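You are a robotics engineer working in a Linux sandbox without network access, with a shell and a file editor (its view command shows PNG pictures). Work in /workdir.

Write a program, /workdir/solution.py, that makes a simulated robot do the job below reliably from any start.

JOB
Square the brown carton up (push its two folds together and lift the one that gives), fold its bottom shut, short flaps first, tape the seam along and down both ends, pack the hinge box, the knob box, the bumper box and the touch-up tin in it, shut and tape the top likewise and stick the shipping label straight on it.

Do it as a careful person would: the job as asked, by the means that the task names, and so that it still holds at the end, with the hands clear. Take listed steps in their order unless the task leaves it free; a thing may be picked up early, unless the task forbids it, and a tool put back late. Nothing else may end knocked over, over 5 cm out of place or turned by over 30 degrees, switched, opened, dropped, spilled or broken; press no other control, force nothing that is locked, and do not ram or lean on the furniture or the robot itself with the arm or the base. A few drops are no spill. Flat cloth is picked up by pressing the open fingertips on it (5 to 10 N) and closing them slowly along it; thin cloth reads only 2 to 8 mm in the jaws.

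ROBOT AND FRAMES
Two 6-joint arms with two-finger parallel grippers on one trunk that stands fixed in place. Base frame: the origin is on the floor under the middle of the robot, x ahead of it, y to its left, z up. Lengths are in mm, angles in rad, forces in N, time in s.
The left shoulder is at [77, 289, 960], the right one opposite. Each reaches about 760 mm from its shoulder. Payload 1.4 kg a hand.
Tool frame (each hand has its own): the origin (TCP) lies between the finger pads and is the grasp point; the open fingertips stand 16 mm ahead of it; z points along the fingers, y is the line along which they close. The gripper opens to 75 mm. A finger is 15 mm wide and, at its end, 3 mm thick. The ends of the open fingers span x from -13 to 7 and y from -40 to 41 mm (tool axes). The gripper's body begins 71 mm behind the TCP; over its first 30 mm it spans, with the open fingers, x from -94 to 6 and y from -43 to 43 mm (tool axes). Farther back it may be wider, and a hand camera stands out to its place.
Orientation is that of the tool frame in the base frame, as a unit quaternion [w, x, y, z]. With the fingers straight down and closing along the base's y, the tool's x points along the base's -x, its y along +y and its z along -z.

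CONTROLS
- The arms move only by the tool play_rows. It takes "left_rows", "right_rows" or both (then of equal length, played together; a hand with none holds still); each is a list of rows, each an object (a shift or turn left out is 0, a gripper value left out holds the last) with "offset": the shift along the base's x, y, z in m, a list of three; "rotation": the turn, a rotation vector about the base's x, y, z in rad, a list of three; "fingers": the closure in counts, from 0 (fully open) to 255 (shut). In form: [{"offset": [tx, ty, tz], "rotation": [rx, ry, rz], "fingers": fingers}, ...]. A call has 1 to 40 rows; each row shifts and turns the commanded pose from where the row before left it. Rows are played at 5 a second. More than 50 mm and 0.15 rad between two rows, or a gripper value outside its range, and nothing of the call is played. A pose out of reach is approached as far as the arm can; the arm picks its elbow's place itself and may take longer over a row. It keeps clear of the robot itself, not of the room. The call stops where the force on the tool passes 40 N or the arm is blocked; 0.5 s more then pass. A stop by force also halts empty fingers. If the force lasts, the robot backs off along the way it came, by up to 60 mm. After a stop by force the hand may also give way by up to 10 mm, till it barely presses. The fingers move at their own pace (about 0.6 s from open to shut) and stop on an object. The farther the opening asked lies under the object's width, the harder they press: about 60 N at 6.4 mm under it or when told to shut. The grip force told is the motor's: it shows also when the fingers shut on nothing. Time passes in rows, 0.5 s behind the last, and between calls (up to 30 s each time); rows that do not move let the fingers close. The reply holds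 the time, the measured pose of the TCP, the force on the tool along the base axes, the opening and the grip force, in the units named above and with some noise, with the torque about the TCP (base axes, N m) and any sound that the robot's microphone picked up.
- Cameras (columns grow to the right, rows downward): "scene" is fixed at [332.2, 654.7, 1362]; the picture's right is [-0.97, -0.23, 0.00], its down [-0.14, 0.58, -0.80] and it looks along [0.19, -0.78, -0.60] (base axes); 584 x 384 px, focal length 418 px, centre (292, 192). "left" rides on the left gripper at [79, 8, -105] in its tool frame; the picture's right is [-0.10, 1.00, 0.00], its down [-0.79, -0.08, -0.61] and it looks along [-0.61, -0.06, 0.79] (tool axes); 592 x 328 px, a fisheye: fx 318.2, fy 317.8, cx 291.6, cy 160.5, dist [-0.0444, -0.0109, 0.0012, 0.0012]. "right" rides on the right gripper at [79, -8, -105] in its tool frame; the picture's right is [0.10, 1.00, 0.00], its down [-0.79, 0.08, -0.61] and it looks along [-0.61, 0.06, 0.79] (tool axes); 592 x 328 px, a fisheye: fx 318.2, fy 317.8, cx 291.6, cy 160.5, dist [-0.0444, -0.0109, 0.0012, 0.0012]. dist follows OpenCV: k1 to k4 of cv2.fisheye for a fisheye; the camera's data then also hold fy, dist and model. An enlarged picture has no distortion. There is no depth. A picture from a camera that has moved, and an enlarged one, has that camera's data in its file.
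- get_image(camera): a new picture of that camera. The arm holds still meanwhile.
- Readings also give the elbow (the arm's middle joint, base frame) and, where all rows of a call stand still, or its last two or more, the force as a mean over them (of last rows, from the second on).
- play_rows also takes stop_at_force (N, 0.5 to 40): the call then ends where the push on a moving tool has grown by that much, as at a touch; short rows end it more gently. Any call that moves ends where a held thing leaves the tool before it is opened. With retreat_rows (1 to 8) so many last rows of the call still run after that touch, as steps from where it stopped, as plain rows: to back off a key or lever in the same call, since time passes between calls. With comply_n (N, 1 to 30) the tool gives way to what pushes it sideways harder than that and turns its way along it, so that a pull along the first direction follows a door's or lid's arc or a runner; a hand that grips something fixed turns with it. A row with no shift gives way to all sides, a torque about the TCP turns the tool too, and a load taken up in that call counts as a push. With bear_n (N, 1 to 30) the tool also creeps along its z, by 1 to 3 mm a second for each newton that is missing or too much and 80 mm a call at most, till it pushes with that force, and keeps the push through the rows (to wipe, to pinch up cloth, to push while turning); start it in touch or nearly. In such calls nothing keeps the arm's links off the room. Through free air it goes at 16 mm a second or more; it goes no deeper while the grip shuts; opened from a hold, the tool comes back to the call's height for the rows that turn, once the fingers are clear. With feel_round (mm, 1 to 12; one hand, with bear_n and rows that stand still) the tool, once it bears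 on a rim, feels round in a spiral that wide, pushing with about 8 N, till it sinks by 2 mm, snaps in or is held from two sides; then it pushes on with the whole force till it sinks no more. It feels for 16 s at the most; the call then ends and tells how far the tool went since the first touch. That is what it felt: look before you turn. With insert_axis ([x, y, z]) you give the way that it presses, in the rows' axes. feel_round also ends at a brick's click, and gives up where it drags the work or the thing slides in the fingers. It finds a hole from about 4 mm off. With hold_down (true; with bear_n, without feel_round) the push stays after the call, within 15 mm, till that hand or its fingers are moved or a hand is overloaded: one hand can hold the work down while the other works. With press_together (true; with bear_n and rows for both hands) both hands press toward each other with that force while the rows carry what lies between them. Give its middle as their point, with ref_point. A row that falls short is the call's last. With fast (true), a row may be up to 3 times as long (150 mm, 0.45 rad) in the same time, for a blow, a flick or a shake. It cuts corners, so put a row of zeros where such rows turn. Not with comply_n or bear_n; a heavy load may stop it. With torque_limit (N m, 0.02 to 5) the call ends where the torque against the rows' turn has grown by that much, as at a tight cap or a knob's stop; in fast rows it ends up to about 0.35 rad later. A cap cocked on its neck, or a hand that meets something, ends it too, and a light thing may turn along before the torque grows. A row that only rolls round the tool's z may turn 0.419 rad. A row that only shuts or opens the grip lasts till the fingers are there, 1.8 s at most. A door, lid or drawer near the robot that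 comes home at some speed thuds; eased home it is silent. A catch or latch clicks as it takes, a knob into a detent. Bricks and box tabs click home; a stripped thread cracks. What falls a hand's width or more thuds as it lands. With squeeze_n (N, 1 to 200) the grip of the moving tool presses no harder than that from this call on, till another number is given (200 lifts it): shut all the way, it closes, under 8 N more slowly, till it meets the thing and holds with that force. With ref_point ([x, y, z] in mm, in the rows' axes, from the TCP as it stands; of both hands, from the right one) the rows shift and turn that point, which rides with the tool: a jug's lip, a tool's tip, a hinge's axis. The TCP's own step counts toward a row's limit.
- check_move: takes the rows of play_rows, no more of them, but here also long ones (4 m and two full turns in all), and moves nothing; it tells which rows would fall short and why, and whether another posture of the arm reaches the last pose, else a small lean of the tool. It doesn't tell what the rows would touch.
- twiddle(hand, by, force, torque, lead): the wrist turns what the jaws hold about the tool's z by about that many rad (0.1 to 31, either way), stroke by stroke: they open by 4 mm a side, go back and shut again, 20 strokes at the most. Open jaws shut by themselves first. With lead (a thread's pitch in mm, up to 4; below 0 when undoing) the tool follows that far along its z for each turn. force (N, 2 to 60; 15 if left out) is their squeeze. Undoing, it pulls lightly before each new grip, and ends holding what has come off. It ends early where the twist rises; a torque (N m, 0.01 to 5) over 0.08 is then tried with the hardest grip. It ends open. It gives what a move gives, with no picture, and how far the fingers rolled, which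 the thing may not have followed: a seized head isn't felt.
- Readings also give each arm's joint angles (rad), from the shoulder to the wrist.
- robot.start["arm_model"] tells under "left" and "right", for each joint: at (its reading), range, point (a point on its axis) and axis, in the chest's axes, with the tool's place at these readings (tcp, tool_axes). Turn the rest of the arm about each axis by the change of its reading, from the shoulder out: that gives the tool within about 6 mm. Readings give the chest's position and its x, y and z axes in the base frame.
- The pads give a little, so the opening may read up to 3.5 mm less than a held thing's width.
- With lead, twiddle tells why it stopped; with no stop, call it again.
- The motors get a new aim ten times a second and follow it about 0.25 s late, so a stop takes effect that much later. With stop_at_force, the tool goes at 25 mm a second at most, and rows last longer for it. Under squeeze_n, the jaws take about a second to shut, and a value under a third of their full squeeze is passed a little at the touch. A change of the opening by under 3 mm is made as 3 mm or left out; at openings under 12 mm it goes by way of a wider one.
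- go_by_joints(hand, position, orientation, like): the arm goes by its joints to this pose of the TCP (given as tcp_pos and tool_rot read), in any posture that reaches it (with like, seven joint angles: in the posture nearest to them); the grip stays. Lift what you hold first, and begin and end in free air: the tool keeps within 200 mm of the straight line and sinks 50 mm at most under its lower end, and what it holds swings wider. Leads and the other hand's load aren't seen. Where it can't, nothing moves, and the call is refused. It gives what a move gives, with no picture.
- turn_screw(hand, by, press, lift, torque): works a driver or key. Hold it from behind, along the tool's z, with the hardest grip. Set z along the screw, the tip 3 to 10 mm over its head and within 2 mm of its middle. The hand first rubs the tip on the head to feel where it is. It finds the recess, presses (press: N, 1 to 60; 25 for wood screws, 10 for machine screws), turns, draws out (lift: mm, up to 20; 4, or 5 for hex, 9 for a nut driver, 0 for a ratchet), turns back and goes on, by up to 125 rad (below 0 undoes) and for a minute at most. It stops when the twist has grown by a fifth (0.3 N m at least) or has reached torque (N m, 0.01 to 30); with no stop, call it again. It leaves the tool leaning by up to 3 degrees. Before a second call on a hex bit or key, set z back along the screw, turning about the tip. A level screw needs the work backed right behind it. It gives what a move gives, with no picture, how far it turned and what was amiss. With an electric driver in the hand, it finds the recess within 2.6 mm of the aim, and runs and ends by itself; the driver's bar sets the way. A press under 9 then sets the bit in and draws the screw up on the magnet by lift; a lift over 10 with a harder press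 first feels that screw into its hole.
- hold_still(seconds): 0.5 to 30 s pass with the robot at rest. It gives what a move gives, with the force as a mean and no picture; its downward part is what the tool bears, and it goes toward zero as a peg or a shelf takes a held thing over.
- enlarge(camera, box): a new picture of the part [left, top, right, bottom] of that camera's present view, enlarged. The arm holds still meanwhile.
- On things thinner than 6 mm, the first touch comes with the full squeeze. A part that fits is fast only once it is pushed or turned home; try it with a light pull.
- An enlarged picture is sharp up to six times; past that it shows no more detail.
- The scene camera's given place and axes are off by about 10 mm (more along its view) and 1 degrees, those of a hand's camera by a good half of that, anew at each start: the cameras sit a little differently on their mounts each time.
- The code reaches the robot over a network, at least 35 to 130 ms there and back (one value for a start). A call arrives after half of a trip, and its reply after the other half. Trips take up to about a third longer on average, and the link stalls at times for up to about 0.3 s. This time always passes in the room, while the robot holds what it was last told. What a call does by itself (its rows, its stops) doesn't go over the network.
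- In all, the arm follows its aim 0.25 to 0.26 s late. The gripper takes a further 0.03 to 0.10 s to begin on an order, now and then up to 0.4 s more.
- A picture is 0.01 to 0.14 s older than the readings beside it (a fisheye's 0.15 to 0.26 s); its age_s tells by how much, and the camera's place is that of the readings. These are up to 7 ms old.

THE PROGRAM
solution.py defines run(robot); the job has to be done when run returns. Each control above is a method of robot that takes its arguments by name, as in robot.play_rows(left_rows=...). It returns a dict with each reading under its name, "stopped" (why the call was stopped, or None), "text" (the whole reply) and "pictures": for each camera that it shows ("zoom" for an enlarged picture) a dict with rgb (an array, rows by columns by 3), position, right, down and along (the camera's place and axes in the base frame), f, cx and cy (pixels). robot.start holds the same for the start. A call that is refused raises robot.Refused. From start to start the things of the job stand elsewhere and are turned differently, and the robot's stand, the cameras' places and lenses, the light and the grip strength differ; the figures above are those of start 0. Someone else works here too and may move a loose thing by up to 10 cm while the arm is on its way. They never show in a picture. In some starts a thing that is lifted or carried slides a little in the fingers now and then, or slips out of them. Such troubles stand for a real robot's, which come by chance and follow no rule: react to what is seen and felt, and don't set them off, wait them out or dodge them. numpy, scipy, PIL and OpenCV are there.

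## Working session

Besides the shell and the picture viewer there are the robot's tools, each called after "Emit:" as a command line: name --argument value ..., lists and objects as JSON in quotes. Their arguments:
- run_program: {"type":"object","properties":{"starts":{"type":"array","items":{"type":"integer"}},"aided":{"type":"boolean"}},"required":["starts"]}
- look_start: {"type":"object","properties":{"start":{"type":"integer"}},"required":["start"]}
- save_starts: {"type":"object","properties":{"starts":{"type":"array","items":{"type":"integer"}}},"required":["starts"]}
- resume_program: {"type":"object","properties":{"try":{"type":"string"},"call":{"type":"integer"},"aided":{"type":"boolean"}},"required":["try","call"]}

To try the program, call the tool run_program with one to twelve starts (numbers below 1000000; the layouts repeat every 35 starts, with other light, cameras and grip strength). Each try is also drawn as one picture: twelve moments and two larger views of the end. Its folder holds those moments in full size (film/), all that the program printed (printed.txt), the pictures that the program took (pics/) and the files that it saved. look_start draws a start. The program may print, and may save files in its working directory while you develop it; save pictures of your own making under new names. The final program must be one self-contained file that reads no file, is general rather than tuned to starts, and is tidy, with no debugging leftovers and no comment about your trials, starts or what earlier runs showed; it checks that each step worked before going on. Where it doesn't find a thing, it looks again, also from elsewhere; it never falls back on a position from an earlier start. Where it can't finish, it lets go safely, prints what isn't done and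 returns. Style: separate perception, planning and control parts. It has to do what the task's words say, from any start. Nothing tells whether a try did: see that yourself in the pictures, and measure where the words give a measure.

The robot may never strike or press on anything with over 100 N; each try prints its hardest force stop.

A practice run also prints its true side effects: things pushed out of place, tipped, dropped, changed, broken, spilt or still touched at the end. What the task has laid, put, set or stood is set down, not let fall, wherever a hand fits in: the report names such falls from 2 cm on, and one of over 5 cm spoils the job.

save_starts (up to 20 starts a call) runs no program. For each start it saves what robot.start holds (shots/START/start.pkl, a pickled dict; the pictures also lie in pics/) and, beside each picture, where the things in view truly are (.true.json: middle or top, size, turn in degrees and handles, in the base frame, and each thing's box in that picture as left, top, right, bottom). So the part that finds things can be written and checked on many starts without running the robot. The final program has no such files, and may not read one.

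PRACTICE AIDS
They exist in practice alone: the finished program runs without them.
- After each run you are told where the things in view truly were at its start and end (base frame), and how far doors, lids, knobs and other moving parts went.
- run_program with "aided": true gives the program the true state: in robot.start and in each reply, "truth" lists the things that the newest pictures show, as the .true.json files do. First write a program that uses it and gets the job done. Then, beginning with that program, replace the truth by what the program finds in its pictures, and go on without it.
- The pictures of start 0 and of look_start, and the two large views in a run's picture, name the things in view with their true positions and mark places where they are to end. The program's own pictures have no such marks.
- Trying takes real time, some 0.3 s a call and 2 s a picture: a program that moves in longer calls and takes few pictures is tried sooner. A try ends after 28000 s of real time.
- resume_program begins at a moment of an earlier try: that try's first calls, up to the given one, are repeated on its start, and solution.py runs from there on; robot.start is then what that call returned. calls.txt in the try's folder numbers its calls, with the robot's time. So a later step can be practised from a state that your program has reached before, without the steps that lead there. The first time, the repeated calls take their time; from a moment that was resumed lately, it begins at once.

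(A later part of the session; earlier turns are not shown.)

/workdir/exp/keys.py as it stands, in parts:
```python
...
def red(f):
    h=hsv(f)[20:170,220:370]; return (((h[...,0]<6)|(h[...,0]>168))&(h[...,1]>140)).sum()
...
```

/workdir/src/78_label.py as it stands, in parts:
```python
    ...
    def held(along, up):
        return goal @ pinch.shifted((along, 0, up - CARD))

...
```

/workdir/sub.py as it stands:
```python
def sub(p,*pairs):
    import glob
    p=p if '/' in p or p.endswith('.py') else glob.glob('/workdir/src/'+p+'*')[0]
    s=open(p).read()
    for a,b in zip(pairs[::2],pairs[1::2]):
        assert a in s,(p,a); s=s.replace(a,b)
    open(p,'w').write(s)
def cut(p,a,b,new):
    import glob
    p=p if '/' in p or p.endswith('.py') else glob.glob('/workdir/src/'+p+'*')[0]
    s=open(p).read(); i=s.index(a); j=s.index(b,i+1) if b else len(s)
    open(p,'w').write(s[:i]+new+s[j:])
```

Emit:
run_program --starts '[175,176,177,190,193,196,199,200,201,204,206]'

```text
start 175: the program ran to its end; ended at 1651 s after 851 calls; force stops 0; side effects: none; picture: runs/083_start175/film.png
truly, at the start (base frame, mm): hinge box middle [370.0, -215.0, 762.0], turned 0.0 degrees; brown carton inside top [430.0, 155.0, 828.0], turned -90.0 degrees; knob box middle [487.0, -203.0, 765.0], turned 99.0 degrees; bumper box middle [526.0, -333.0, 754.0], turned 43.0 degrees; touch-up tin middle [624.0, -376.0, 758.0], turned -176.0 degrees; shipping label middle [665.0, -260.0, 815.0], turned -90.0 degrees; brown carton front bottom flap middle [381.0, 155.0, 742.0], turned to 0.0 degrees (shut 90.0, open 0.0); brown carton left bottom flap middle [385.0, 190.0, 749.0], turned to 0.0 degrees (shut 90.0, open 0.0); orange profile block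 middle [370.0, -558.0, 761.0], turned -90.0 degrees; brown carton back bottom flap middle [381.0, -15.0, 752.0], turned to 0.0 degrees (shut 90.0, open 0.0); green profile block middle [420.0, -500.0, 761.0], turned -90.0 degrees; brown carton left wall middle [475.0, 190.0, 749.0], turned to 2.0 degrees (shut 90.0, open 0.0); brown carton right bottom flap middle [385.0, -50.0, 745.0], turned to -0.0 degrees (shut 90.0, open 0.0); brown carton back wall middle [475.0, -15.0, 752.0], turned to 178.0 degrees (shut 90.0, open 0.0); red profile block middle [480.0, -558.0, 761.0], turned -90.0 degrees; brown carton right wall middle [475.0, -50.0, 745.0], turned to 2.0 degrees (shut 90.0, open 0.0)
truly, at the end (base frame, mm): brown carton middle [454.0, -29.0, 792.0], turned -153.0 degrees; shipping label middle [434.0, 9.0, 845.0], turned -65.0 degrees; green profile block middle [420.0, -500.0, 761.0], turned -90.0 degrees; orange profile block middle [370.0, -558.0, 761.0], turned -90.0 degrees; brown carton right top flap middle [341.0, 12.0, 835.0], turned to 95.9 degrees (shut 90.0, open 0.0); brown carton right wall middle [303.0, -8.0, 792.0], turned to 88.1 degrees (shut 90.0, open 0.0); brown carton front top flap middle [434.0, 9.0, 843.0], turned to 90.4 degrees (shut 90.0, open 0.0); red profile block middle [480.0, -558.0, 761.0], turned -90.0 degrees; yellow profile block middle [540.0, -500.0, 761.0], turned -90.0 degrees; red tape gun middle [488.0, 400.0, 769.0], turned 4.0 degrees
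truly, parts that move: brown carton front bottom flap turns from 90 (shut) to 0 (open) degrees: 0 at the start, 0 to 90.7 on the way, 90 at the end; brown carton left bottom flap turns from 90 (shut) to 0 (open) degrees: 0 at the start, 0 to 162 on the way, 89.7 at the end; brown carton back bottom flap turns from 90 (shut) to 0 (open) degrees: 0 at the start, 0 to 90.7 on the way, 90 at the end; brown carton left wall turns from 90 (shut) to 0 (open) degrees: 2 at the start, 2 to 135 on the way, 88.1 at the end; brown carton right bottom flap turns from 90 (shut) to 0 (open) degrees: -0 at the start, -0 to 157.1 on the way, 89.7 at the end; brown carton back wall turns from 90 (shut) to 0 (open) degrees: 178 at the start, 45 to 178 on the way, 91.9 at the end; brown carton right wall turns from 90 (shut) to 0 (open) degrees: 2 at the start, 2 to 135 on the way, 88.1 at the end; brown carton left top flap turns from 90 (shut) to 0 (open) degrees: 0 at the start, 0 to 158.7 on the way, 96 at the end
The carton is packed, taped and labelled.

start 176: the program ran to its end; ended at 1587 s after 845 calls; force stops 0; side effects: none; picture: runs/083_start176/film.png
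truly, at the start (base frame, mm): hinge box middle [363.0, -149.0, 762.0], turned 140.0 degrees; brown carton inside top [370.0, 199.0, 828.0], turned -80.0 degrees; knob box middle [392.0, -285.0, 765.0], turned -51.0 degrees; bumper box middle [626.0, -260.0, 754.0], turned -65.0 degrees; touch-up tin middle [396.0, -381.0, 758.0], turned 80.0 degrees; shipping label middle [644.0, -140.0, 815.0], turned -87.0 degrees; brown carton back bottom flap middle [352.0, 23.0, 752.0], turned to 0.0 degrees (shut 90.0, open 0.0); brown carton front bottom flap middle [321.0, 190.0, 742.0], turned to 0.0 degrees (shut 90.0, open 0.0); brown carton left bottom flap middle [319.0, 226.0, 749.0], turned to 0.0 degrees (shut 90.0, open 0.0); brown carton right bottom flap middle [362.0, -11.0, 745.0], turned to -0.0 degrees (shut 90.0, open 0.0); brown carton back wall middle [444.0, 40.0, 752.0], turned to 178.0 degrees (shut 90.0, open 0.0); orange profile block middle [370.0, -508.0, 761.0], turned -90.0 degrees; brown carton left wall middle [408.0, 242.0, 749.0], turned to 2.0 degrees (shut 90.0, open 0.0); brown carton right wall middle [450.0, 5.0, 745.0], turned to 2.0 degrees (shut 90.0, open 0.0); green profile block middle [420.0, -450.0, 761.0], turned -90.0 degrees; brown carton back top flap middle [536.0, 57.0, 752.0], turned to 0.0 degrees (shut 90.0, open 0.0)
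truly, at the end (base frame, mm): brown carton middle [460.0, -28.0, 792.0], turned -153.0 degrees; shipping label middle [438.0, 12.0, 845.0], turned -63.0 degrees; green profile block middle [420.0, -450.0, 761.0], turned -90.0 degrees; orange profile block middle [370.0, -508.0, 761.0], turned -90.0 degrees; brown carton right top flap middle [346.0, 13.0, 835.0], turned to 95.6 degrees (shut 90.0, open 0.0); red profile block middle [480.0, -508.0, 761.0], turned -90.0 degrees; brown carton right wall middle [309.0, -8.0, 792.0], turned to 87.8 degrees (shut 90.0, open 0.0); yellow profile block middle [540.0, -450.0, 761.0], turned -90.0 degrees; brown carton front top flap middle [440.0, 10.0, 843.0], turned to 90.3 degrees (shut 90.0, open 0.0)
truly, parts that move: brown carton back bottom flap turns from 90 (shut) to 0 (open) degrees: 0 at the start, 0 to 90.6 on the way, 90 at the end; brown carton front bottom flap turns from 90 (shut) to 0 (open) degrees: 0 at the start, 0 to 90.6 on the way, 90 at the end; brown carton left bottom flap turns from 90 (shut) to 0 (open) degrees: 0 at the start, 0 to 151.7 on the way, 89.7 at the end; brown carton right bottom flap turns from 90 (shut) to 0 (open) degrees: -0 at the start, -0 to 161.8 on the way, 89.7 at the end; brown carton back wall turns from 90 (shut) to 0 (open) degrees: 178 at the start, 45 to 178 on the way, 92.2 at the end; brown carton left wall turns from 90 (shut) to 0 (open) degrees: 2 at the start, 2 to 135 on the way, 87.8 at the end; brown carton right wall turns from 90 (shut) to 0 (open) degrees: 2 at the start, 2 to 135 on the way, 87.8 at the end; brown carton back top flap turns from 90 (shut) to 0 (open) degrees: 0 at the start, 0 to 90.4 on the way, 90.1 at the end
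Trouble: the bumper box has been moved.
The carton is packed, taped and labelled.

start 177: the program ran to its end; ended at 1841 s after 924 calls; force stops 0; side effects: none; picture: runs/083_start177/film.png
truly, at the start (base frame, mm): brown carton middle [406.0, 231.0, 742.0], turned -100.0 degrees; hinge box middle [303.0, -149.0, 762.0], turned -165.0 degrees; brown carton inside top [362.0, 238.0, 828.0], turned -100.0 degrees; knob box middle [581.0, -60.0, 765.0], turned -48.0 degrees; bumper box middle [452.0, -286.0, 754.0], turned 20.0 degrees; touch-up tin middle [343.0, -253.0, 758.0], turned 106.0 degrees; shipping label middle [632.0, -204.0, 815.0], turned -91.0 degrees; brown carton back bottom flap middle [284.0, 80.0, 752.0], turned to 0.0 degrees (shut 90.0, open 0.0); brown carton right wall middle [370.0, 28.0, 745.0], turned to 2.0 degrees (shut 90.0, open 0.0); brown carton right bottom flap middle [281.0, 44.0, 745.0], turned to -0.0 degrees (shut 90.0, open 0.0); brown carton back wall middle [376.0, 63.0, 752.0], turned to 178.0 degrees (shut 90.0, open 0.0); brown carton front bottom flap middle [313.0, 247.0, 742.0], turned to 0.0 degrees (shut 90.0, open 0.0); brown carton left bottom flap middle [323.0, 281.0, 749.0], turned to 0.0 degrees (shut 90.0, open 0.0); brown carton back top flap middle [468.0, 47.0, 752.0], turned to 0.0 degrees (shut 90.0, open 0.0); brown carton left wall middle [412.0, 265.0, 749.0], turned to 2.0 degrees (shut 90.0, open 0.0); brown carton front top flap middle [498.0, 214.0, 742.0], turned to 0.0 degrees (shut 90.0, open 0.0)
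truly, at the end (base frame, mm): brown carton middle [441.0, -33.0, 792.0], turned -153.0 degrees; shipping label middle [422.0, 4.0, 846.0], turned -66.0 degrees; green profile block middle [370.0, -400.0, 761.0], turned -90.0 degrees; orange profile block middle [320.0, -458.0, 761.0], turned -90.0 degrees; red profile block middle [430.0, -458.0, 761.0], turned -90.0 degrees; yellow profile block middle [490.0, -400.0, 761.0], turned -90.0 degrees; brown carton right top flap middle [329.0, 9.0, 835.0], turned to 95.9 degrees (shut 90.0, open 0.0); red tape gun middle [449.0, 517.0, 769.0], turned 4.0 degrees; brown carton right wall middle [291.0, -11.0, 792.0], turned to 88.1 degrees (shut 90.0, open 0.0); brown carton front top flap middle [422.0, 6.0, 843.0], turned to 90.4 degrees (shut 90.0, open 0.0); purple profile block middle [540.0, -458.0, 761.0], turned -90.0 degrees
truly, parts that move: brown carton back bottom flap turns from 90 (shut) to 0 (open) degrees: 0 at the start, 0 to 90.7 on the way, 90 at the end; brown carton right wall turns from 90 (shut) to 0 (open) degrees: 2 at the start, 2 to 135 on the way, 88.1 at the end; brown carton right bottom flap turns from 90 (shut) to 0 (open) degrees: -0 at the start, -0 to 162.8 on the way, 89.7 at the end; brown carton back wall turns from 90 (shut) to 0 (open) degrees: 178 at the start, 45 to 178 on the way, 91.9 at the end; brown carton front bottom flap turns from 90 (shut) to 0 (open) degrees: 0 at the start, -0.3 to 90.7 on the way, 90 at the end; brown carton left bottom flap turns from 90 (shut) to 0 (open) degrees: 0 at the start, 0 to 155.6 on the way, 89.7 at the end; brown carton back top flap turns from 90 (shut) to 0 (open) degrees: 0 at the start, -0.1 to 90.5 on the way, 90.1 at the end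; brown carton left wall turns from 90 (shut) to 0 (open) degrees: 2 at the start, 2 to 135 on the way, 88.1 at the end
Trouble: the tape gun has slid in the fingers.
Trouble: the knob box has been moved.
Trouble: the tape gun has slid in the fingers.
The carton is packed, taped and labelled.

start 190: the program ran to its end; ended at 1510 s after 772 calls; force stops 0; side effects: none; picture: runs/083_start190/film.png
truly, at the start (base frame, mm): brown carton middle [444.0, 97.0, 742.0], turned -117.0 degrees; hinge box middle [470.0, -348.0, 762.0], turned -82.0 degrees; brown carton inside top [404.0, 118.0, 828.0], turned -117.0 degrees; knob box middle [356.0, -307.0, 765.0], turned 165.0 degrees; bumper box middle [571.0, -119.0, 754.0], turned -101.0 degrees; touch-up tin middle [267.0, -326.0, 758.0], turned -87.0 degrees; shipping label middle [613.0, -241.0, 815.0], turned -92.0 degrees; orange profile block middle [320.0, -508.0, 761.0], turned -90.0 degrees; green profile block middle [370.0, -450.0, 761.0], turned -90.0 degrees; brown carton back bottom flap middle [283.0, -11.0, 752.0], turned to 0.0 degrees (shut 90.0, open 0.0); brown carton front bottom flap middle [360.0, 140.0, 742.0], turned to 0.0 degrees (shut 90.0, open 0.0); brown carton right bottom flap middle [271.0, -44.0, 745.0], turned to -0.0 degrees (shut 90.0, open 0.0); brown carton left bottom flap middle [380.0, 169.0, 749.0], turned to 0.0 degrees (shut 90.0, open 0.0); red profile block middle [430.0, -508.0, 761.0], turned -90.0 degrees; brown carton back wall middle [367.0, -54.0, 752.0], turned to 178.0 degrees (shut 90.0, open 0.0); brown carton right wall middle [351.0, -86.0, 745.0], turned to 2.0 degrees (shut 90.0, open 0.0)
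truly, at the end (base frame, mm): brown carton middle [452.0, -35.0, 792.0], turned -153.0 degrees; shipping label middle [427.0, 2.0, 845.0], turned -63.0 degrees; green profile block middle [370.0, -450.0, 761.0], turned -90.0 degrees; orange profile block middle [320.0, -508.0, 761.0], turned -90.0 degrees; red profile block middle [430.0, -508.0, 761.0], turned -90.0 degrees; yellow profile block middle [490.0, -450.0, 761.0], turned -90.0 degrees; brown carton right top flap middle [339.0, 6.0, 834.0], turned to 96.4 degrees (shut 90.0, open 0.0); brown carton right wall middle [301.0, -14.0, 792.0], turned to 87.9 degrees (shut 90.0, open 0.0); brown carton front top flap middle [432.0, 3.0, 843.0], turned to 90.4 degrees (shut 90.0, open 0.0); red tape gun middle [468.0, 446.0, 769.0], turned 5.0 degrees; purple profile block middle [540.0, -508.0, 761.0], turned -90.0 degrees
truly, parts that move: brown carton back bottom flap turns from 90 (shut) to 0 (open) degrees: 0 at the start, 0 to 90.4 on the way, 90 at the end; brown carton front bottom flap turns from 90 (shut) to 0 (open) degrees: 0 at the start, 0 to 90.6 on the way, 90 at the end; brown carton right bottom flap turns from 90 (shut) to 0 (open) degrees: -0 at the start, -0 to 154.5 on the way, 89.8 at the end; brown carton left bottom flap turns from 90 (shut) to 0 (open) degrees: 0 at the start, 0 to 165.4 on the way, 89.7 at the end; brown carton back wall turns from 90 (shut) to 0 (open) degrees: 178 at the start, 45 to 178 on the way, 92.1 at the end; brown carton right wall turns from 90 (shut) to 0 (open) degrees: 2 at the start, 2 to 135 on the way, 87.9 at the end; brown carton left wall turns from 90 (shut) to 0 (open) degrees: 2 at the start, 2 to 135 on the way, 87.9 at the end; brown carton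 back top flap turns from 90 (shut) to 0 (open) degrees: 0 at the start, 0 to 90.4 on the way, 90.1 at the end
The carton is packed, taped and labelled.

start 193: the program ran to its end; ended at 1699 s after 891 calls; force stops 0; side effects: none; picture: runs/083_start193/film.png
truly, at the start (base frame, mm): brown carton middle [505.0, 252.0, 742.0], turned -95.0 degrees; hinge box middle [411.0, -233.0, 762.0], turned 97.0 degrees; brown carton inside top [460.0, 256.0, 828.0], turned -95.0 degrees; knob box middle [634.0, -291.0, 765.0], turned -151.0 degrees; bumper box middle [481.0, -88.0, 754.0], turned -49.0 degrees; touch-up tin middle [603.0, -154.0, 758.0], turned 145.0 degrees; shipping label middle [769.0, -168.0, 815.0], turned -90.0 degrees; brown carton back bottom flap middle [395.0, 91.0, 752.0], turned to 0.0 degrees (shut 90.0, open 0.0); orange profile block middle [420.0, -458.0, 761.0], turned -90.0 degrees; brown carton right bottom flap middle [396.0, 56.0, 745.0], turned to -0.0 degrees (shut 90.0, open 0.0); green profile block middle [470.0, -400.0, 761.0], turned -90.0 degrees; brown carton front bottom flap middle [411.0, 261.0, 742.0], turned to 0.0 degrees (shut 90.0, open 0.0); brown carton back wall middle [489.0, 83.0, 752.0], turned to 178.0 degrees (shut 90.0, open 0.0); brown carton left bottom flap middle [418.0, 295.0, 749.0], turned to 0.0 degrees (shut 90.0, open 0.0); brown carton right wall middle [485.0, 47.0, 745.0], turned to 2.0 degrees (shut 90.0, open 0.0); red profile block middle [530.0, -458.0, 761.0], turned -90.0 degrees
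truly, at the end (base frame, mm): brown carton middle [455.0, -35.0, 792.0], turned -155.0 degrees; shipping label middle [440.0, -1.0, 845.0], turned -66.0 degrees; orange profile block middle [420.0, -458.0, 761.0], turned -90.0 degrees; green profile block middle [470.0, -400.0, 761.0], turned -90.0 degrees; red profile block middle [530.0, -458.0, 761.0], turned -90.0 degrees; brown carton right top flap middle [345.0, 10.0, 835.0], turned to 95.2 degrees (shut 90.0, open 0.0); brown carton right wall middle [306.0, -9.0, 792.0], turned to 88.5 degrees (shut 90.0, open 0.0); brown carton front top flap middle [437.0, 4.0, 843.0], turned to 90.5 degrees (shut 90.0, open 0.0); yellow profile block middle [590.0, -400.0, 761.0], turned -90.0 degrees
truly, parts that move: brown carton back bottom flap turns from 90 (shut) to 0 (open) degrees: 0 at the start, 0 to 90.7 on the way, 90 at the end; brown carton right bottom flap turns from 90 (shut) to 0 (open) degrees: -0 at the start, -0 to 160.2 on the way, 89.7 at the end; brown carton front bottom flap turns from 90 (shut) to 0 (open) degrees: 0 at the start, 0 to 90.7 on the way, 90 at the end; brown carton back wall turns from 90 (shut) to 0 (open) degrees: 178 at the start, 45 to 178 on the way, 91.5 at the end; brown carton left bottom flap turns from 90 (shut) to 0 (open) degrees: 0 at the start, 0 to 159.6 on the way, 89.7 at the end; brown carton right wall turns from 90 (shut) to 0 (open) degrees: 2 at the start, 2 to 135 on the way, 88.5 at the end; brown carton left wall turns from 90 (shut) to 0 (open) degrees: 2 at the start, 2 to 135 on the way, 88.5 at the end; brown carton left top flap turns from 90 (shut) to 0 (open) degrees: 0 at the start, 0 to 159.9 on the way, 96.7 at the end
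Trouble: the touch-up tin has been moved.
The carton is packed, taped and labelled.

start 196: the program ran to its end; ended at 1719 s after 896 calls; force stops 0; side effects: none; picture: runs/083_start196/film.png
truly, at the start (base frame, mm): brown carton middle [435.0, 286.0, 742.0], turned -12.0 degrees; hinge box middle [595.0, 6.0, 762.0], turned 2.0 degrees; brown carton inside top [426.0, 242.0, 828.0], turned -12.0 degrees; knob box middle [492.0, -90.0, 765.0], turned -2.0 degrees; bumper box middle [387.0, 12.0, 754.0], turned -23.0 degrees; touch-up tin middle [601.0, -130.0, 758.0], turned -162.0 degrees; shipping label middle [709.0, -84.0, 815.0], turned -108.0 degrees; orange profile block middle [370.0, -408.0, 761.0], turned -90.0 degrees; brown carton left bottom flap middle [382.0, 205.0, 749.0], turned to 0.0 degrees (shut 90.0, open 0.0); brown carton front bottom flap middle [415.0, 194.0, 742.0], turned to 0.0 degrees (shut 90.0, open 0.0); brown carton left wall middle [401.0, 293.0, 749.0], turned to 2.0 degrees (shut 90.0, open 0.0); green profile block middle [420.0, -350.0, 761.0], turned -90.0 degrees; red profile block middle [480.0, -408.0, 761.0], turned -90.0 degrees; brown carton left top flap middle [420.0, 381.0, 749.0], turned to 0.0 degrees (shut 90.0, open 0.0); brown carton front top flap middle [455.0, 377.0, 742.0], turned to 0.0 degrees (shut 90.0, open 0.0); yellow profile block middle [540.0, -350.0, 761.0], turned -90.0 degrees
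truly, at the end (base frame, mm): brown carton middle [450.0, -38.0, 792.0], turned -155.0 degrees; shipping label middle [436.0, 5.0, 845.0], turned -65.0 degrees; orange profile block middle [370.0, -408.0, 761.0], turned -90.0 degrees; green profile block middle [420.0, -350.0, 761.0], turned -90.0 degrees; red profile block middle [480.0, -408.0, 761.0], turned -90.0 degrees; yellow profile block middle [540.0, -350.0, 761.0], turned -90.0 degrees; brown carton right top flap middle [341.0, 6.0, 834.0], turned to 96.5 degrees (shut 90.0, open 0.0); brown carton right wall middle [302.0, -12.0, 792.0], turned to 89.8 degrees (shut 90.0, open 0.0); brown carton front top flap middle [431.0, 1.0, 843.0], turned to 90.6 degrees (shut 90.0, open 0.0); purple profile block middle [590.0, -408.0, 761.0], turned -90.0 degrees
truly, parts that move: brown carton left bottom flap turns from 90 (shut) to 0 (open) degrees: 0 at the start, 0 to 161.6 on the way, 89.7 at the end; brown carton front bottom flap turns from 90 (shut) to 0 (open) degrees: 0 at the start, 0 to 90.8 on the way, 90 at the end; brown carton left wall turns from 90 (shut) to 0 (open) degrees: 2 at the start, 2 to 135 on the way, 89.8 at the end; brown carton left top flap turns from 90 (shut) to 0 (open) degrees: 0 at the start, 0 to 158.5 on the way, 96.5 at the end; brown carton front top flap turns from 90 (shut) to 0 (open) degrees: 0 at the start, -2 to 90.7 on the way, 90.6 at the end; brown carton back bottom flap turns from 90 (shut) to 0 (open) degrees: 0 at the start, 0 to 90.7 on the way, 90 at the end; brown carton back wall turns from 90 (shut) to 0 (open) degrees: 178 at the start, 45 to 178 on the way, 90.2 at the end; brown carton back top flap turns from 90 (shut) to 0 (open) degrees: 0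 at the start, -0.3 to 90.7 on the way, 90.4 at the end
Trouble: the bumper box was missed.
The carton is packed, taped and labelled.

start 199: the program ran to its end; ended at 1680 s after 878 calls; force stops 0; side effects: none; picture: runs/083_start199/film.png
truly, at the start (base frame, mm): brown carton middle [508.0, 333.0, 742.0], turned -101.0 degrees; hinge box middle [492.0, -31.0, 762.0], turned 58.0 degrees; brown carton inside top [464.0, 342.0, 828.0], turned -101.0 degrees; knob box middle [416.0, -205.0, 765.0], turned -93.0 degrees; bumper box middle [583.0, -232.0, 754.0], turned -72.0 degrees; touch-up tin middle [607.0, -121.0, 758.0], turned 93.0 degrees; shipping label middle [756.0, -130.0, 815.0], turned -112.0 degrees; orange profile block middle [420.0, -408.0, 761.0], turned -90.0 degrees; brown carton back bottom flap middle [384.0, 184.0, 752.0], turned to 0.0 degrees (shut 90.0, open 0.0); brown carton right bottom flap middle [381.0, 148.0, 745.0], turned to -0.0 degrees (shut 90.0, open 0.0); green profile block middle [470.0, -350.0, 761.0], turned -90.0 degrees; brown carton back wall middle [476.0, 166.0, 752.0], turned to 178.0 degrees (shut 90.0, open 0.0); brown carton right wall middle [470.0, 132.0, 745.0], turned to 2.0 degrees (shut 90.0, open 0.0); red profile block middle [530.0, -408.0, 761.0], turned -90.0 degrees; brown carton front bottom flap middle [415.0, 351.0, 742.0], turned to 0.0 degrees (shut 90.0, open 0.0); brown carton left bottom flap middle [426.0, 384.0, 749.0], turned to 0.0 degrees (shut 90.0, open 0.0)
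truly, at the end (base frame, mm): brown carton middle [462.0, -35.0, 792.0], turned -154.0 degrees; shipping label middle [442.0, 7.0, 845.0], turned -63.0 degrees; orange profile block middle [420.0, -408.0, 761.0], turned -90.0 degrees; green profile block middle [470.0, -350.0, 761.0], turned -90.0 degrees; red profile block middle [530.0, -408.0, 761.0], turned -90.0 degrees; brown carton right top flap middle [349.0, 9.0, 833.0], turned to 97.7 degrees (shut 90.0, open 0.0); brown carton right wall middle [311.0, -10.0, 792.0], turned to 88.0 degrees (shut 90.0, open 0.0); yellow profile block middle [590.0, -350.0, 761.0], turned -90.0 degrees; brown carton front top flap middle [443.0, 4.0, 843.0], turned to 90.4 degrees (shut 90.0, open 0.0); red tape gun middle [507.0, 571.0, 769.0], turned 6.0 degrees
truly, parts that move: brown carton back bottom flap turns from 90 (shut) to 0 (open) degrees: 0 at the start, 0 to 90.4 on the way, 90 at the end; brown carton right bottom flap turns from 90 (shut) to 0 (open) degrees: -0 at the start, -0 to 157.5 on the way, 89.8 at the end; brown carton back wall turns from 90 (shut) to 0 (open) degrees: 178 at the start, 45 to 178 on the way, 92 at the end; brown carton right wall turns from 90 (shut) to 0 (open) degrees: 2 at the start, 2 to 135 on the way, 88 at the end; brown carton front bottom flap turns from 90 (shut) to 0 (open) degrees: 0 at the start, -0.3 to 90.4 on the way, 90 at the end; brown carton left bottom flap turns from 90 (shut) to 0 (open) degrees: 0 at the start, 0 to 155.8 on the way, 89.7 at the end; brown carton back top flap turns from 90 (shut) to 0 (open) degrees: 0 at the start, 0 to 90.5 on the way, 90.1 at the end; brown carton left wall turns from 90 (shut) to 0 (open) degrees: 2 at the start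, 2 to 135 on the way, 88 at the end
The carton is packed, taped and labelled.

start 200: the program ran to its end; ended at 1613 s after 816 calls; force stops 0; side effects: none; picture: runs/083_start200/film.png
truly, at the start (base frame, mm): brown carton middle [443.0, 195.0, 742.0], turned -102.0 degrees; hinge box middle [341.0, -150.0, 762.0], turned -26.0 degrees; brown carton inside top [399.0, 205.0, 828.0], turned -102.0 degrees; knob box middle [317.0, -294.0, 765.0], turned -60.0 degrees; bumper box middle [453.0, -165.0, 754.0], turned 148.0 degrees; touch-up tin middle [420.0, -259.0, 758.0], turned 151.0 degrees; shipping label middle [600.0, -188.0, 815.0], turned -88.0 degrees; green profile block middle [320.0, -450.0, 761.0], turned -90.0 degrees; orange profile block middle [270.0, -508.0, 761.0], turned -90.0 degrees; red profile block middle [380.0, -508.0, 761.0], turned -90.0 degrees; brown carton back bottom flap middle [316.0, 49.0, 752.0], turned to 0.0 degrees (shut 90.0, open 0.0); brown carton right bottom flap middle [312.0, 14.0, 745.0], turned to -0.0 degrees (shut 90.0, open 0.0); yellow profile block middle [440.0, -450.0, 761.0], turned -90.0 degrees; brown carton front bottom flap middle [351.0, 215.0, 742.0], turned to 0.0 degrees (shut 90.0, open 0.0); brown carton back wall middle [408.0, 29.0, 752.0], turned to 178.0 degrees (shut 90.0, open 0.0); brown carton left bottom flap middle [362.0, 249.0, 749.0], turned to 0.0 degrees (shut 90.0, open 0.0)
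truly, at the end (base frame, mm): brown carton middle [436.0, -36.0, 792.0], turned -156.0 degrees; shipping label middle [420.0, -4.0, 845.0], turned -68.0 degrees; green profile block middle [320.0, -450.0, 761.0], turned -90.0 degrees; orange profile block middle [270.0, -508.0, 761.0], turned -90.0 degrees; yellow profile block middle [440.0, -450.0, 761.0], turned -90.0 degrees; red profile block middle [380.0, -508.0, 761.0], turned -90.0 degrees; purple profile block middle [490.0, -508.0, 761.0], turned -90.0 degrees; brown carton right top flap middle [328.0, 10.0, 834.0], turned to 97.2 degrees (shut 90.0, open 0.0); brown carton front top flap middle [418.0, 3.0, 843.0], turned to 90.7 degrees (shut 90.0, open 0.0); brown carton right wall middle [289.0, -8.0, 792.0], turned to 89.7 degrees (shut 90.0, open 0.0); red tape gun middle [474.0, 424.0, 769.0], turned 2.0 degrees
truly, parts that move: brown carton back bottom flap turns from 90 (shut) to 0 (open) degrees: 0 at the start, 0 to 90.7 on the way, 90 at the end; brown carton right bottom flap turns from 90 (shut) to 0 (open) degrees: -0 at the start, -0 to 160 on the way, 89.8 at the end; brown carton front bottom flap turns from 90 (shut) to 0 (open) degrees: 0 at the start, 0 to 90.7 on the way, 90 at the end; brown carton back wall turns from 90 (shut) to 0 (open) degrees: 178 at the start, 45 to 178 on the way, 90.3 at the end; brown carton left bottom flap turns from 90 (shut) to 0 (open) degrees: 0 at the start, 0 to 158.1 on the way, 89.7 at the end; brown carton right wall turns from 90 (shut) to 0 (open) degrees: 2 at the start, 2 to 135 on the way, 89.7 at the end; brown carton left wall turns from 90 (shut) to 0 (open) degrees: 2 at the start, 2 to 135 on the way, 89.7 at the end; brown carton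 back top flap turns from 90 (shut) to 0 (open) degrees: 0 at the start, 0 to 90.7 on the way, 90.4 at the end
The carton is packed, taped and labelled.

start 201: the program ran to its end; ended at 1555 s after 788 calls; force stops 0; side effects: none; picture: runs/083_start201/film.png
truly, at the start (base frame, mm): brown carton middle [339.0, 41.0, 742.0], turned -100.0 degrees; hinge box middle [475.0, -230.0, 762.0], turned 84.0 degrees; brown carton inside top [295.0, 49.0, 828.0], turned -100.0 degrees; knob box middle [270.0, -336.0, 765.0], turned -23.0 degrees; bumper box middle [269.0, -457.0, 754.0], turned 55.0 degrees; touch-up tin middle [589.0, -216.0, 758.0], turned -132.0 degrees; shipping label middle [481.0, -411.0, 815.0], turned -62.0 degrees; brown carton left bottom flap middle [256.0, 91.0, 749.0], turned to 0.0 degrees (shut 90.0, open 0.0); brown carton front bottom flap middle [246.0, 57.0, 742.0], turned to 0.0 degrees (shut 90.0, open 0.0); brown carton left wall middle [345.0, 75.0, 749.0], turned to 2.0 degrees (shut 90.0, open 0.0); brown carton back wall middle [308.0, -127.0, 752.0], turned to 178.0 degrees (shut 90.0, open 0.0); brown carton back top flap middle [400.0, -143.0, 752.0], turned to 0.0 degrees (shut 90.0, open 0.0); brown carton right bottom flap middle [213.0, -145.0, 745.0], turned to -0.0 degrees (shut 90.0, open 0.0); brown carton back bottom flap middle [216.0, -110.0, 752.0], turned to 0.0 degrees (shut 90.0, open 0.0); brown carton left top flap middle [433.0, 59.0, 749.0], turned to 0.0 degrees (shut 90.0, open 0.0); brown carton front top flap middle [431.0, 24.0, 742.0], turned to 0.0 degrees (shut 90.0, open 0.0)
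truly, at the end (base frame, mm): brown carton middle [422.0, -38.0, 792.0], turned -156.0 degrees; shipping label middle [401.0, -6.0, 845.0], turned -69.0 degrees; label feeder middle [503.0, -399.0, 777.0], turned -62.0 degrees; red tape gun middle [373.0, 320.0, 769.0], turned 0.0 degrees; green profile block middle [320.0, -550.0, 761.0], turned -90.0 degrees; brown carton right top flap middle [311.0, 9.0, 833.0], turned to 98.7 degrees (shut 90.0, open 0.0); brown carton front top flap middle [404.0, 1.0, 843.0], turned to 90.4 degrees (shut 90.0, open 0.0); yellow profile block middle [440.0, -550.0, 761.0], turned -90.0 degrees; brown carton right wall middle [273.0, -9.0, 792.0], turned to 88.1 degrees (shut 90.0, open 0.0); orange profile block middle [270.0, -608.0, 761.0], turned -90.0 degrees; red profile block middle [380.0, -608.0, 761.0], turned -90.0 degrees
truly, parts that move: brown carton left bottom flap turns from 90 (shut) to 0 (open) degrees: 0 at the start, 0 to 161 on the way, 89.7 at the end; brown carton front bottom flap turns from 90 (shut) to 0 (open) degrees: 0 at the start, -0.7 to 90.6 on the way, 90 at the end; brown carton left wall turns from 90 (shut) to 0 (open) degrees: 2 at the start, 2 to 135 on the way, 88.1 at the end; brown carton back wall turns from 90 (shut) to 0 (open) degrees: 178 at the start, 45 to 178 on the way, 91.9 at the end; brown carton back top flap turns from 90 (shut) to 0 (open) degrees: 0 at the start, 0 to 90.5 on the way, 90.2 at the end; brown carton right bottom flap turns from 90 (shut) to 0 (open) degrees: -0 at the start, -0 to 161.6 on the way, 89.8 at the end; brown carton back bottom flap turns from 90 (shut) to 0 (open) degrees: 0 at the start, -1.3 to 90.6 on the way, 90 at the end; brown carton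 left top flap turns from 90 (shut) to 0 (open) degrees: 0 at the start, 0 to 155.4 on the way, 93.9 at the end
The carton is packed, taped and labelled.

start 204: the program ran to its end; ended at 1943 s after 1007 calls; force stops 0; side effects: none; picture: runs/083_start204/film.png
truly, at the start (base frame, mm): brown carton middle [333.0, 79.0, 742.0], turned 5.0 degrees; hinge box middle [403.0, -323.0, 762.0], turned 72.0 degrees; brown carton inside top [337.0, 34.0, 828.0], turned 5.0 degrees; knob box middle [277.0, -330.0, 765.0], turned -132.0 degrees; bumper box middle [605.0, -409.0, 754.0], turned 2.0 degrees; touch-up tin middle [419.0, -182.0, 758.0], turned -169.0 degrees; shipping label middle [521.0, -299.0, 815.0], turned -70.0 degrees; brown carton left wall middle [298.0, 76.0, 749.0], turned to 2.0 degrees (shut 90.0, open 0.0); brown carton left bottom flap middle [306.0, -14.0, 749.0], turned to 0.0 degrees (shut 90.0, open 0.0); brown carton front bottom flap middle [341.0, -15.0, 742.0], turned to 0.0 degrees (shut 90.0, open 0.0); brown carton left top flap middle [291.0, 165.0, 749.0], turned to 0.0 degrees (shut 90.0, open 0.0); brown carton front top flap middle [325.0, 172.0, 742.0], turned to 0.0 degrees (shut 90.0, open 0.0); label feeder middle [546.0, -290.0, 777.0], turned -70.0 degrees; green profile block middle [320.0, -550.0, 761.0], turned -90.0 degrees; brown carton back wall middle [503.0, 93.0, 752.0], turned to 178.0 degrees (shut 90.0, open 0.0); brown carton back bottom flap middle [511.0, 0.0, 752.0], turned to 0.0 degrees (shut 90.0, open 0.0)
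truly, at the end (base frame, mm): brown carton middle [467.0, -29.0, 792.0], turned -151.0 degrees; shipping label middle [446.0, 11.0, 845.0], turned -60.0 degrees; label feeder middle [546.0, -290.0, 777.0], turned -70.0 degrees; green profile block middle [320.0, -550.0, 761.0], turned -90.0 degrees; red tape gun middle [386.0, 361.0, 769.0], turned 3.0 degrees; brown carton right top flap middle [352.0, 9.0, 835.0], turned to 95.6 degrees (shut 90.0, open 0.0); yellow profile block middle [440.0, -550.0, 761.0], turned -90.0 degrees; brown carton right wall middle [315.0, -14.0, 792.0], turned to 87.8 degrees (shut 90.0, open 0.0); brown carton front top flap middle [446.0, 9.0, 843.0], turned to 90.4 degrees (shut 90.0, open 0.0); orange profile block middle [270.0, -608.0, 761.0], turned -90.0 degrees; red profile block middle [380.0, -608.0, 761.0], turned -90.0 degrees; purple profile block middle [490.0, -608.0, 761.0], turned -90.0 degrees
truly, parts that move: brown carton left wall turns from 90 (shut) to 0 (open) degrees: 2 at the start, 2 to 135 on the way, 87.8 at the end; brown carton left bottom flap turns from 90 (shut) to 0 (open) degrees: 0 at the start, 0 to 154.9 on the way, 89.7 at the end; brown carton front bottom flap turns from 90 (shut) to 0 (open) degrees: 0 at the start, 0 to 90.3 on the way, 90 at the end; brown carton left top flap turns from 90 (shut) to 0 (open) degrees: 0 at the start, 0 to 157.5 on the way, 95.3 at the end; brown carton front top flap turns from 90 (shut) to 0 (open) degrees: 0 at the start, -0.4 to 90.4 on the way, 90.4 at the end; brown carton back wall turns from 90 (shut) to 0 (open) degrees: 178 at the start, 45 to 178 on the way, 92.2 at the end; brown carton back bottom flap turns from 90 (shut) to 0 (open)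 degrees: 0 at the start, 0 to 90.4 on the way, 90 at the end; brown carton back top flap turns from 90 (shut) to 0 (open) degrees: 0 at the start, -1.1 to 90.4 on the way, 90 at the end
Trouble: the tape gun has slid in the fingers.
Trouble: the tape gun has slid in the fingers.
Trouble: the tape gun has slid in the fingers.
The carton is packed, taped and labelled.

start 206: the program ran to its end; ended at 1650 s after 878 calls; force stops 0; side effects: none; picture: runs/083_start206/film.png
truly, at the start (base frame, mm): brown carton middle [504.0, 267.0, 742.0], turned -106.0 degrees; hinge box middle [495.0, -125.0, 762.0], turned -89.0 degrees; brown carton inside top [461.0, 279.0, 828.0], turned -106.0 degrees; knob box middle [382.0, -194.0, 765.0], turned -162.0 degrees; bumper box middle [631.0, -40.0, 754.0], turned 109.0 degrees; touch-up tin middle [630.0, -286.0, 758.0], turned 79.0 degrees; shipping label middle [715.0, -171.0, 815.0], turned -87.0 degrees; orange profile block middle [370.0, -458.0, 761.0], turned -90.0 degrees; brown carton back bottom flap middle [368.0, 129.0, 752.0], turned to 0.0 degrees (shut 90.0, open 0.0); green profile block middle [420.0, -400.0, 761.0], turned -90.0 degrees; brown carton front bottom flap middle [414.0, 292.0, 742.0], turned to 0.0 degrees (shut 90.0, open 0.0); brown carton right bottom flap middle [362.0, 94.0, 745.0], turned to -0.0 degrees (shut 90.0, open 0.0); brown carton left bottom flap middle [427.0, 325.0, 749.0], turned to 0.0 degrees (shut 90.0, open 0.0); brown carton back wall middle [458.0, 103.0, 752.0], turned to 178.0 degrees (shut 90.0, open 0.0); red profile block middle [480.0, -458.0, 761.0], turned -90.0 degrees; brown carton right wall middle [449.0, 69.0, 745.0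], turned to 2.0 degrees (shut 90.0, open 0.0)
truly, at the end (base frame, mm): brown carton middle [458.0, -35.0, 792.0], turned -152.0 degrees; shipping label middle [436.0, -1.0, 845.0], turned -64.0 degrees; green profile block middle [420.0, -400.0, 761.0], turned -90.0 degrees; orange profile block middle [370.0, -458.0, 761.0], turned -90.0 degrees; red profile block middle [480.0, -458.0, 761.0], turned -90.0 degrees; yellow profile block middle [540.0, -400.0, 761.0], turned -90.0 degrees; brown carton right top flap middle [344.0, 5.0, 834.0], turned to 96.4 degrees (shut 90.0, open 0.0); brown carton right wall middle [307.0, -17.0, 792.0], turned to 87.8 degrees (shut 90.0, open 0.0); brown carton front top flap middle [438.0, 3.0, 843.0], turned to 90.4 degrees (shut 90.0, open 0.0); purple profile block middle [590.0, -458.0, 761.0], turned -90.0 degrees
truly, parts that move: brown carton back bottom flap turns from 90 (shut) to 0 (open) degrees: 0 at the start, 0 to 90.5 on the way, 90 at the end; brown carton front bottom flap turns from 90 (shut) to 0 (open) degrees: 0 at the start, 0 to 90.5 on the way, 90 at the end; brown carton right bottom flap turns from 90 (shut) to 0 (open) degrees: -0 at the start, -0 to 157.2 on the way, 89.7 at the end; brown carton left bottom flap turns from 90 (shut) to 0 (open) degrees: 0 at the start, 0 to 159.5 on the way, 89.7 at the end; brown carton back wall turns from 90 (shut) to 0 (open) degrees: 178 at the start, 45 to 178 on the way, 92.2 at the end; brown carton right wall turns from 90 (shut) to 0 (open) degrees: 2 at the start, 2 to 135 on the way, 87.8 at the end; brown carton left wall turns from 90 (shut) to 0 (open) degrees: 2 at the start, 2 to 135 on the way, 87.8 at the end; brown carton back top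 flap turns from 90 (shut) to 0 (open) degrees: 0 at the start, 0 to 90.4 on the way, 90.1 at the end
The carton is packed, taped and labelled.
```

```bash
cd /workdir; cat exp/keys.py; echo ----; cat exp/keys2.py; ls runs/083_start175/film; cmp solution.py release_083.py && echo same
```

```text
import sys,glob,cv2,json,numpy as np
S=205
def crop(f):
    im=cv2.imread(f); o=cv2.resize(im[0:290,150:440],(S,S),interpolation=cv2.INTER_AREA); o=(255*(o/255)**0.8).astype(np.uint8)
    cv2.putText(o,f.split('/')[1].split('start')[1]+' '+f.split('/')[-1][:-4],(2,12),0,.45,(0,255,255)); return o
def hsv(f): return cv2.cvtColor(cv2.GaussianBlur(cv2.imread(f),(5,5),0),cv2.COLOR_BGR2HSV).astype(int)
def red(f):
    h=hsv(f)[20:170,220:370]; return (((h[...,0]<6)|(h[...,0]>168))&(h[...,1]>140)).sum()
rows=[]
for run in sys.argv[2:]:
    fs=sorted(glob.glob(f'runs/{run}/pics/*.png'),key=lambda f:int(f.split('/')[-1].split('_')[0]))
    J=[json.load(open(f[:-4]+'.json')) for f in fs]
    d=np.array([70,-260,-330.]); d/=np.linalg.norm(d)
    pairs=[i for i in range(30,len(fs)-1) if 'left' in fs[i] and 'right' in fs[i+1] and np.dot(J[i]['along'],d)>0.93 and np.dot(J[i+1]['along'],d*(1,-1,1))>0.93 and J[i]['position'][2]>1050 and J[i+1]['position'][2]>1050]
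    held=[i for i in range(30,len(fs)) if 'left' in fs[i] and (lambda h:(((h[...,0]<6)|(h[...,0]>168))&(h[...,1]>120)).mean())(hsv(fs[i])[:35,130:215])>0.8]
    bottom=min(p for p in pairs if p>max(h for h in held if h<len(fs)*0.72))
    packed=min(p for p in pairs if p>bottom+8 and red(fs[p])>500 and red(fs[p+1])>300)
    top=min(p for p in pairs if p>held[-1])
    rows.append(np.hstack([crop(fs[i]) for i in (bottom,bottom+1,packed,packed+1,top,top+1,-1)]))
cv2.imwrite(sys.argv[1],np.vstack(rows))
----
import sys,glob,cv2,json,numpy as np
out=[]
for run in sys.argv[1:]:
    fs=sorted(glob.glob(f'runs/{run}/pics/*.png'),key=lambda f:int(f.split('/')[-1].split('_')[0]))
    J=[json.load(open(f[:-4]+'.json')) for f in fs]
    ref=[json.load(open(f'runs/075_start114/pics/{n}.json')) for n in ('711_left','713_right')]
    def d(j,r): return np.linalg.norm(np.subtract(j['position'],r['position']))/200+sum(np.linalg.norm(np.subtract(j[k],r[k])) for k in ('along','right'))
    i=min(range(len(fs)//2,len(fs)-1),key=lambda i:d(J[i],ref[0])+d(J[i+1],ref[1]))
    for k in (i,i+1):
        im=cv2.imread(fs[k]); o=im[0:200,280:480] if k==i else im[0:200,110:310]; o=(255*(cv2.resize(o,(175,175))/255)**.6).astype(np.uint8)
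        cv2.putText(o,run[9:]+' '+fs[k].split('/')[-1][:-4],(2,12),0,.45,(255,0,0)); out.append(o)
while len(out)%8: out.append(0*out[0])
cv2.imwrite('v/a.png',np.vstack([np.hstack(out[i:i+8]) for i in range(0,len(out),8)]))
00_0s.png
01_52s.png
02_88s.png
03_166s.png
04_260s.png
05_406s.png
06_561s.png
07_775s.png
08_960s.png
09_1182s.png
10_1383s.png
11_1651s.png
same
```

```bash
cd /workdir; rm -f v/k1.png v/k2.png; python3 exp/keys.py v/k1.png 083_start{175,176,177,190,193,196}; python3 exp/keys.py v/k2.png 083_start{199,200,201,204,206}; ls -la v/k1.png v/k2.png
```

```text
Traceback (most recent call last):
  File "/workdir/exp/keys.py", line 17, in <module>
    packed=min(p for p in pairs if p>bottom+8 and red(fs[p])>500 and red(fs[p+1])>300)
ValueError: min() iterable argument is empty
Traceback (most recent call last):
  File "/workdir/exp/keys.py", line 17, in <module>
    packed=min(p for p in pairs if p>bottom+8 and red(fs[p])>500 and red(fs[p+1])>300)
ValueError: min() iterable argument is empty
ls: cannot access 'v/k1.png': No such file or directory
ls: cannot access 'v/k2.png': No such file or directory
```

View /workdir/v/k1.png

```text
The path /workdir/v/k1.png does not exist. Please provide a valid path.
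```

View /workdir/v/k2.png

```text
The path /workdir/v/k2.png does not exist. Please provide a valid path.
```

```bash
cd /workdir; PYTHONPATH=. python3 - <<'E'
from sub import *
cut('exp/keys.py','    bottom=min(','    top=min(','''    split=max(zip(held,held[1:]),key=lambda ab:ab[1]-ab[0])
    bottom=min(p for p in pairs if p>split[0])
    cand=[p for p in pairs if bottom+8<p<split[1]]
    ok=[p for p in cand if red(fs[p])>500 and red(fs[p+1])>300]
    print(run,len(fs),'held',held,'reds',[(red(fs[p]),red(fs[p+1])) for p in cand] if not ok else 'ok')
    packed=ok[0] if ok else cand[-4]
''')
E
python3 exp/keys.py v/k1.png 083_start{175,176,177,190,193,196} | sed 's/np.int64//g'; python3 exp/keys.py v/k2.png 083_start{199,200,201,204,206} | sed 's/np.int64//g'; ls v/k1.png v/k2.png
```

```text
083_start175 137 held [67, 68, 70, 122, 123, 125] reds ok
083_start176 143 held [72, 73, 75, 127, 128, 130] reds ok
083_start177 154 held [61, 62, 64, 69, 70, 72, 131, 132, 139, 140, 142] reds [((0), (0)), ((0), (0)), ((1), (0)), ((0), (0)), ((0), (0)), ((32), (117)), ((294), (238)), ((12), (101)), ((0), (37)), ((0), (7))]
083_start190 129 held [59, 60, 62, 114, 115, 117] reds ok
083_start193 148 held [78, 79, 81, 133, 134, 136] reds ok
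083_start196 148 held [78, 79, 81, 133, 134, 136] reds [((27), (0)), ((0), (0)), ((0), (2)), ((0), (1)), ((231), (355)), ((333), (641)), ((12), (117)), ((0), (185)), ((0), (6))]
083_start199 144 held [73, 74, 76, 128, 129, 131] reds ok
083_start200 135 held [65, 66, 68, 120, 121, 123] reds ok
083_start201 131 held [61, 62, 64, 116, 117, 119] reds ok
083_start204 171 held [69, 70, 72, 77, 78, 80, 85, 86, 88, 97, 98, 100, 155, 156, 158] reds ok
083_start206 141 held [71, 72, 74, 126, 127, 129] reds [((23), (0)), ((0), (0)), ((0), (0)), ((0), (0)), ((129), (382)), ((303), (579)), ((6), (114)), ((0), (211)), ((0), (4))]
v/k1.png
v/k2.png
```

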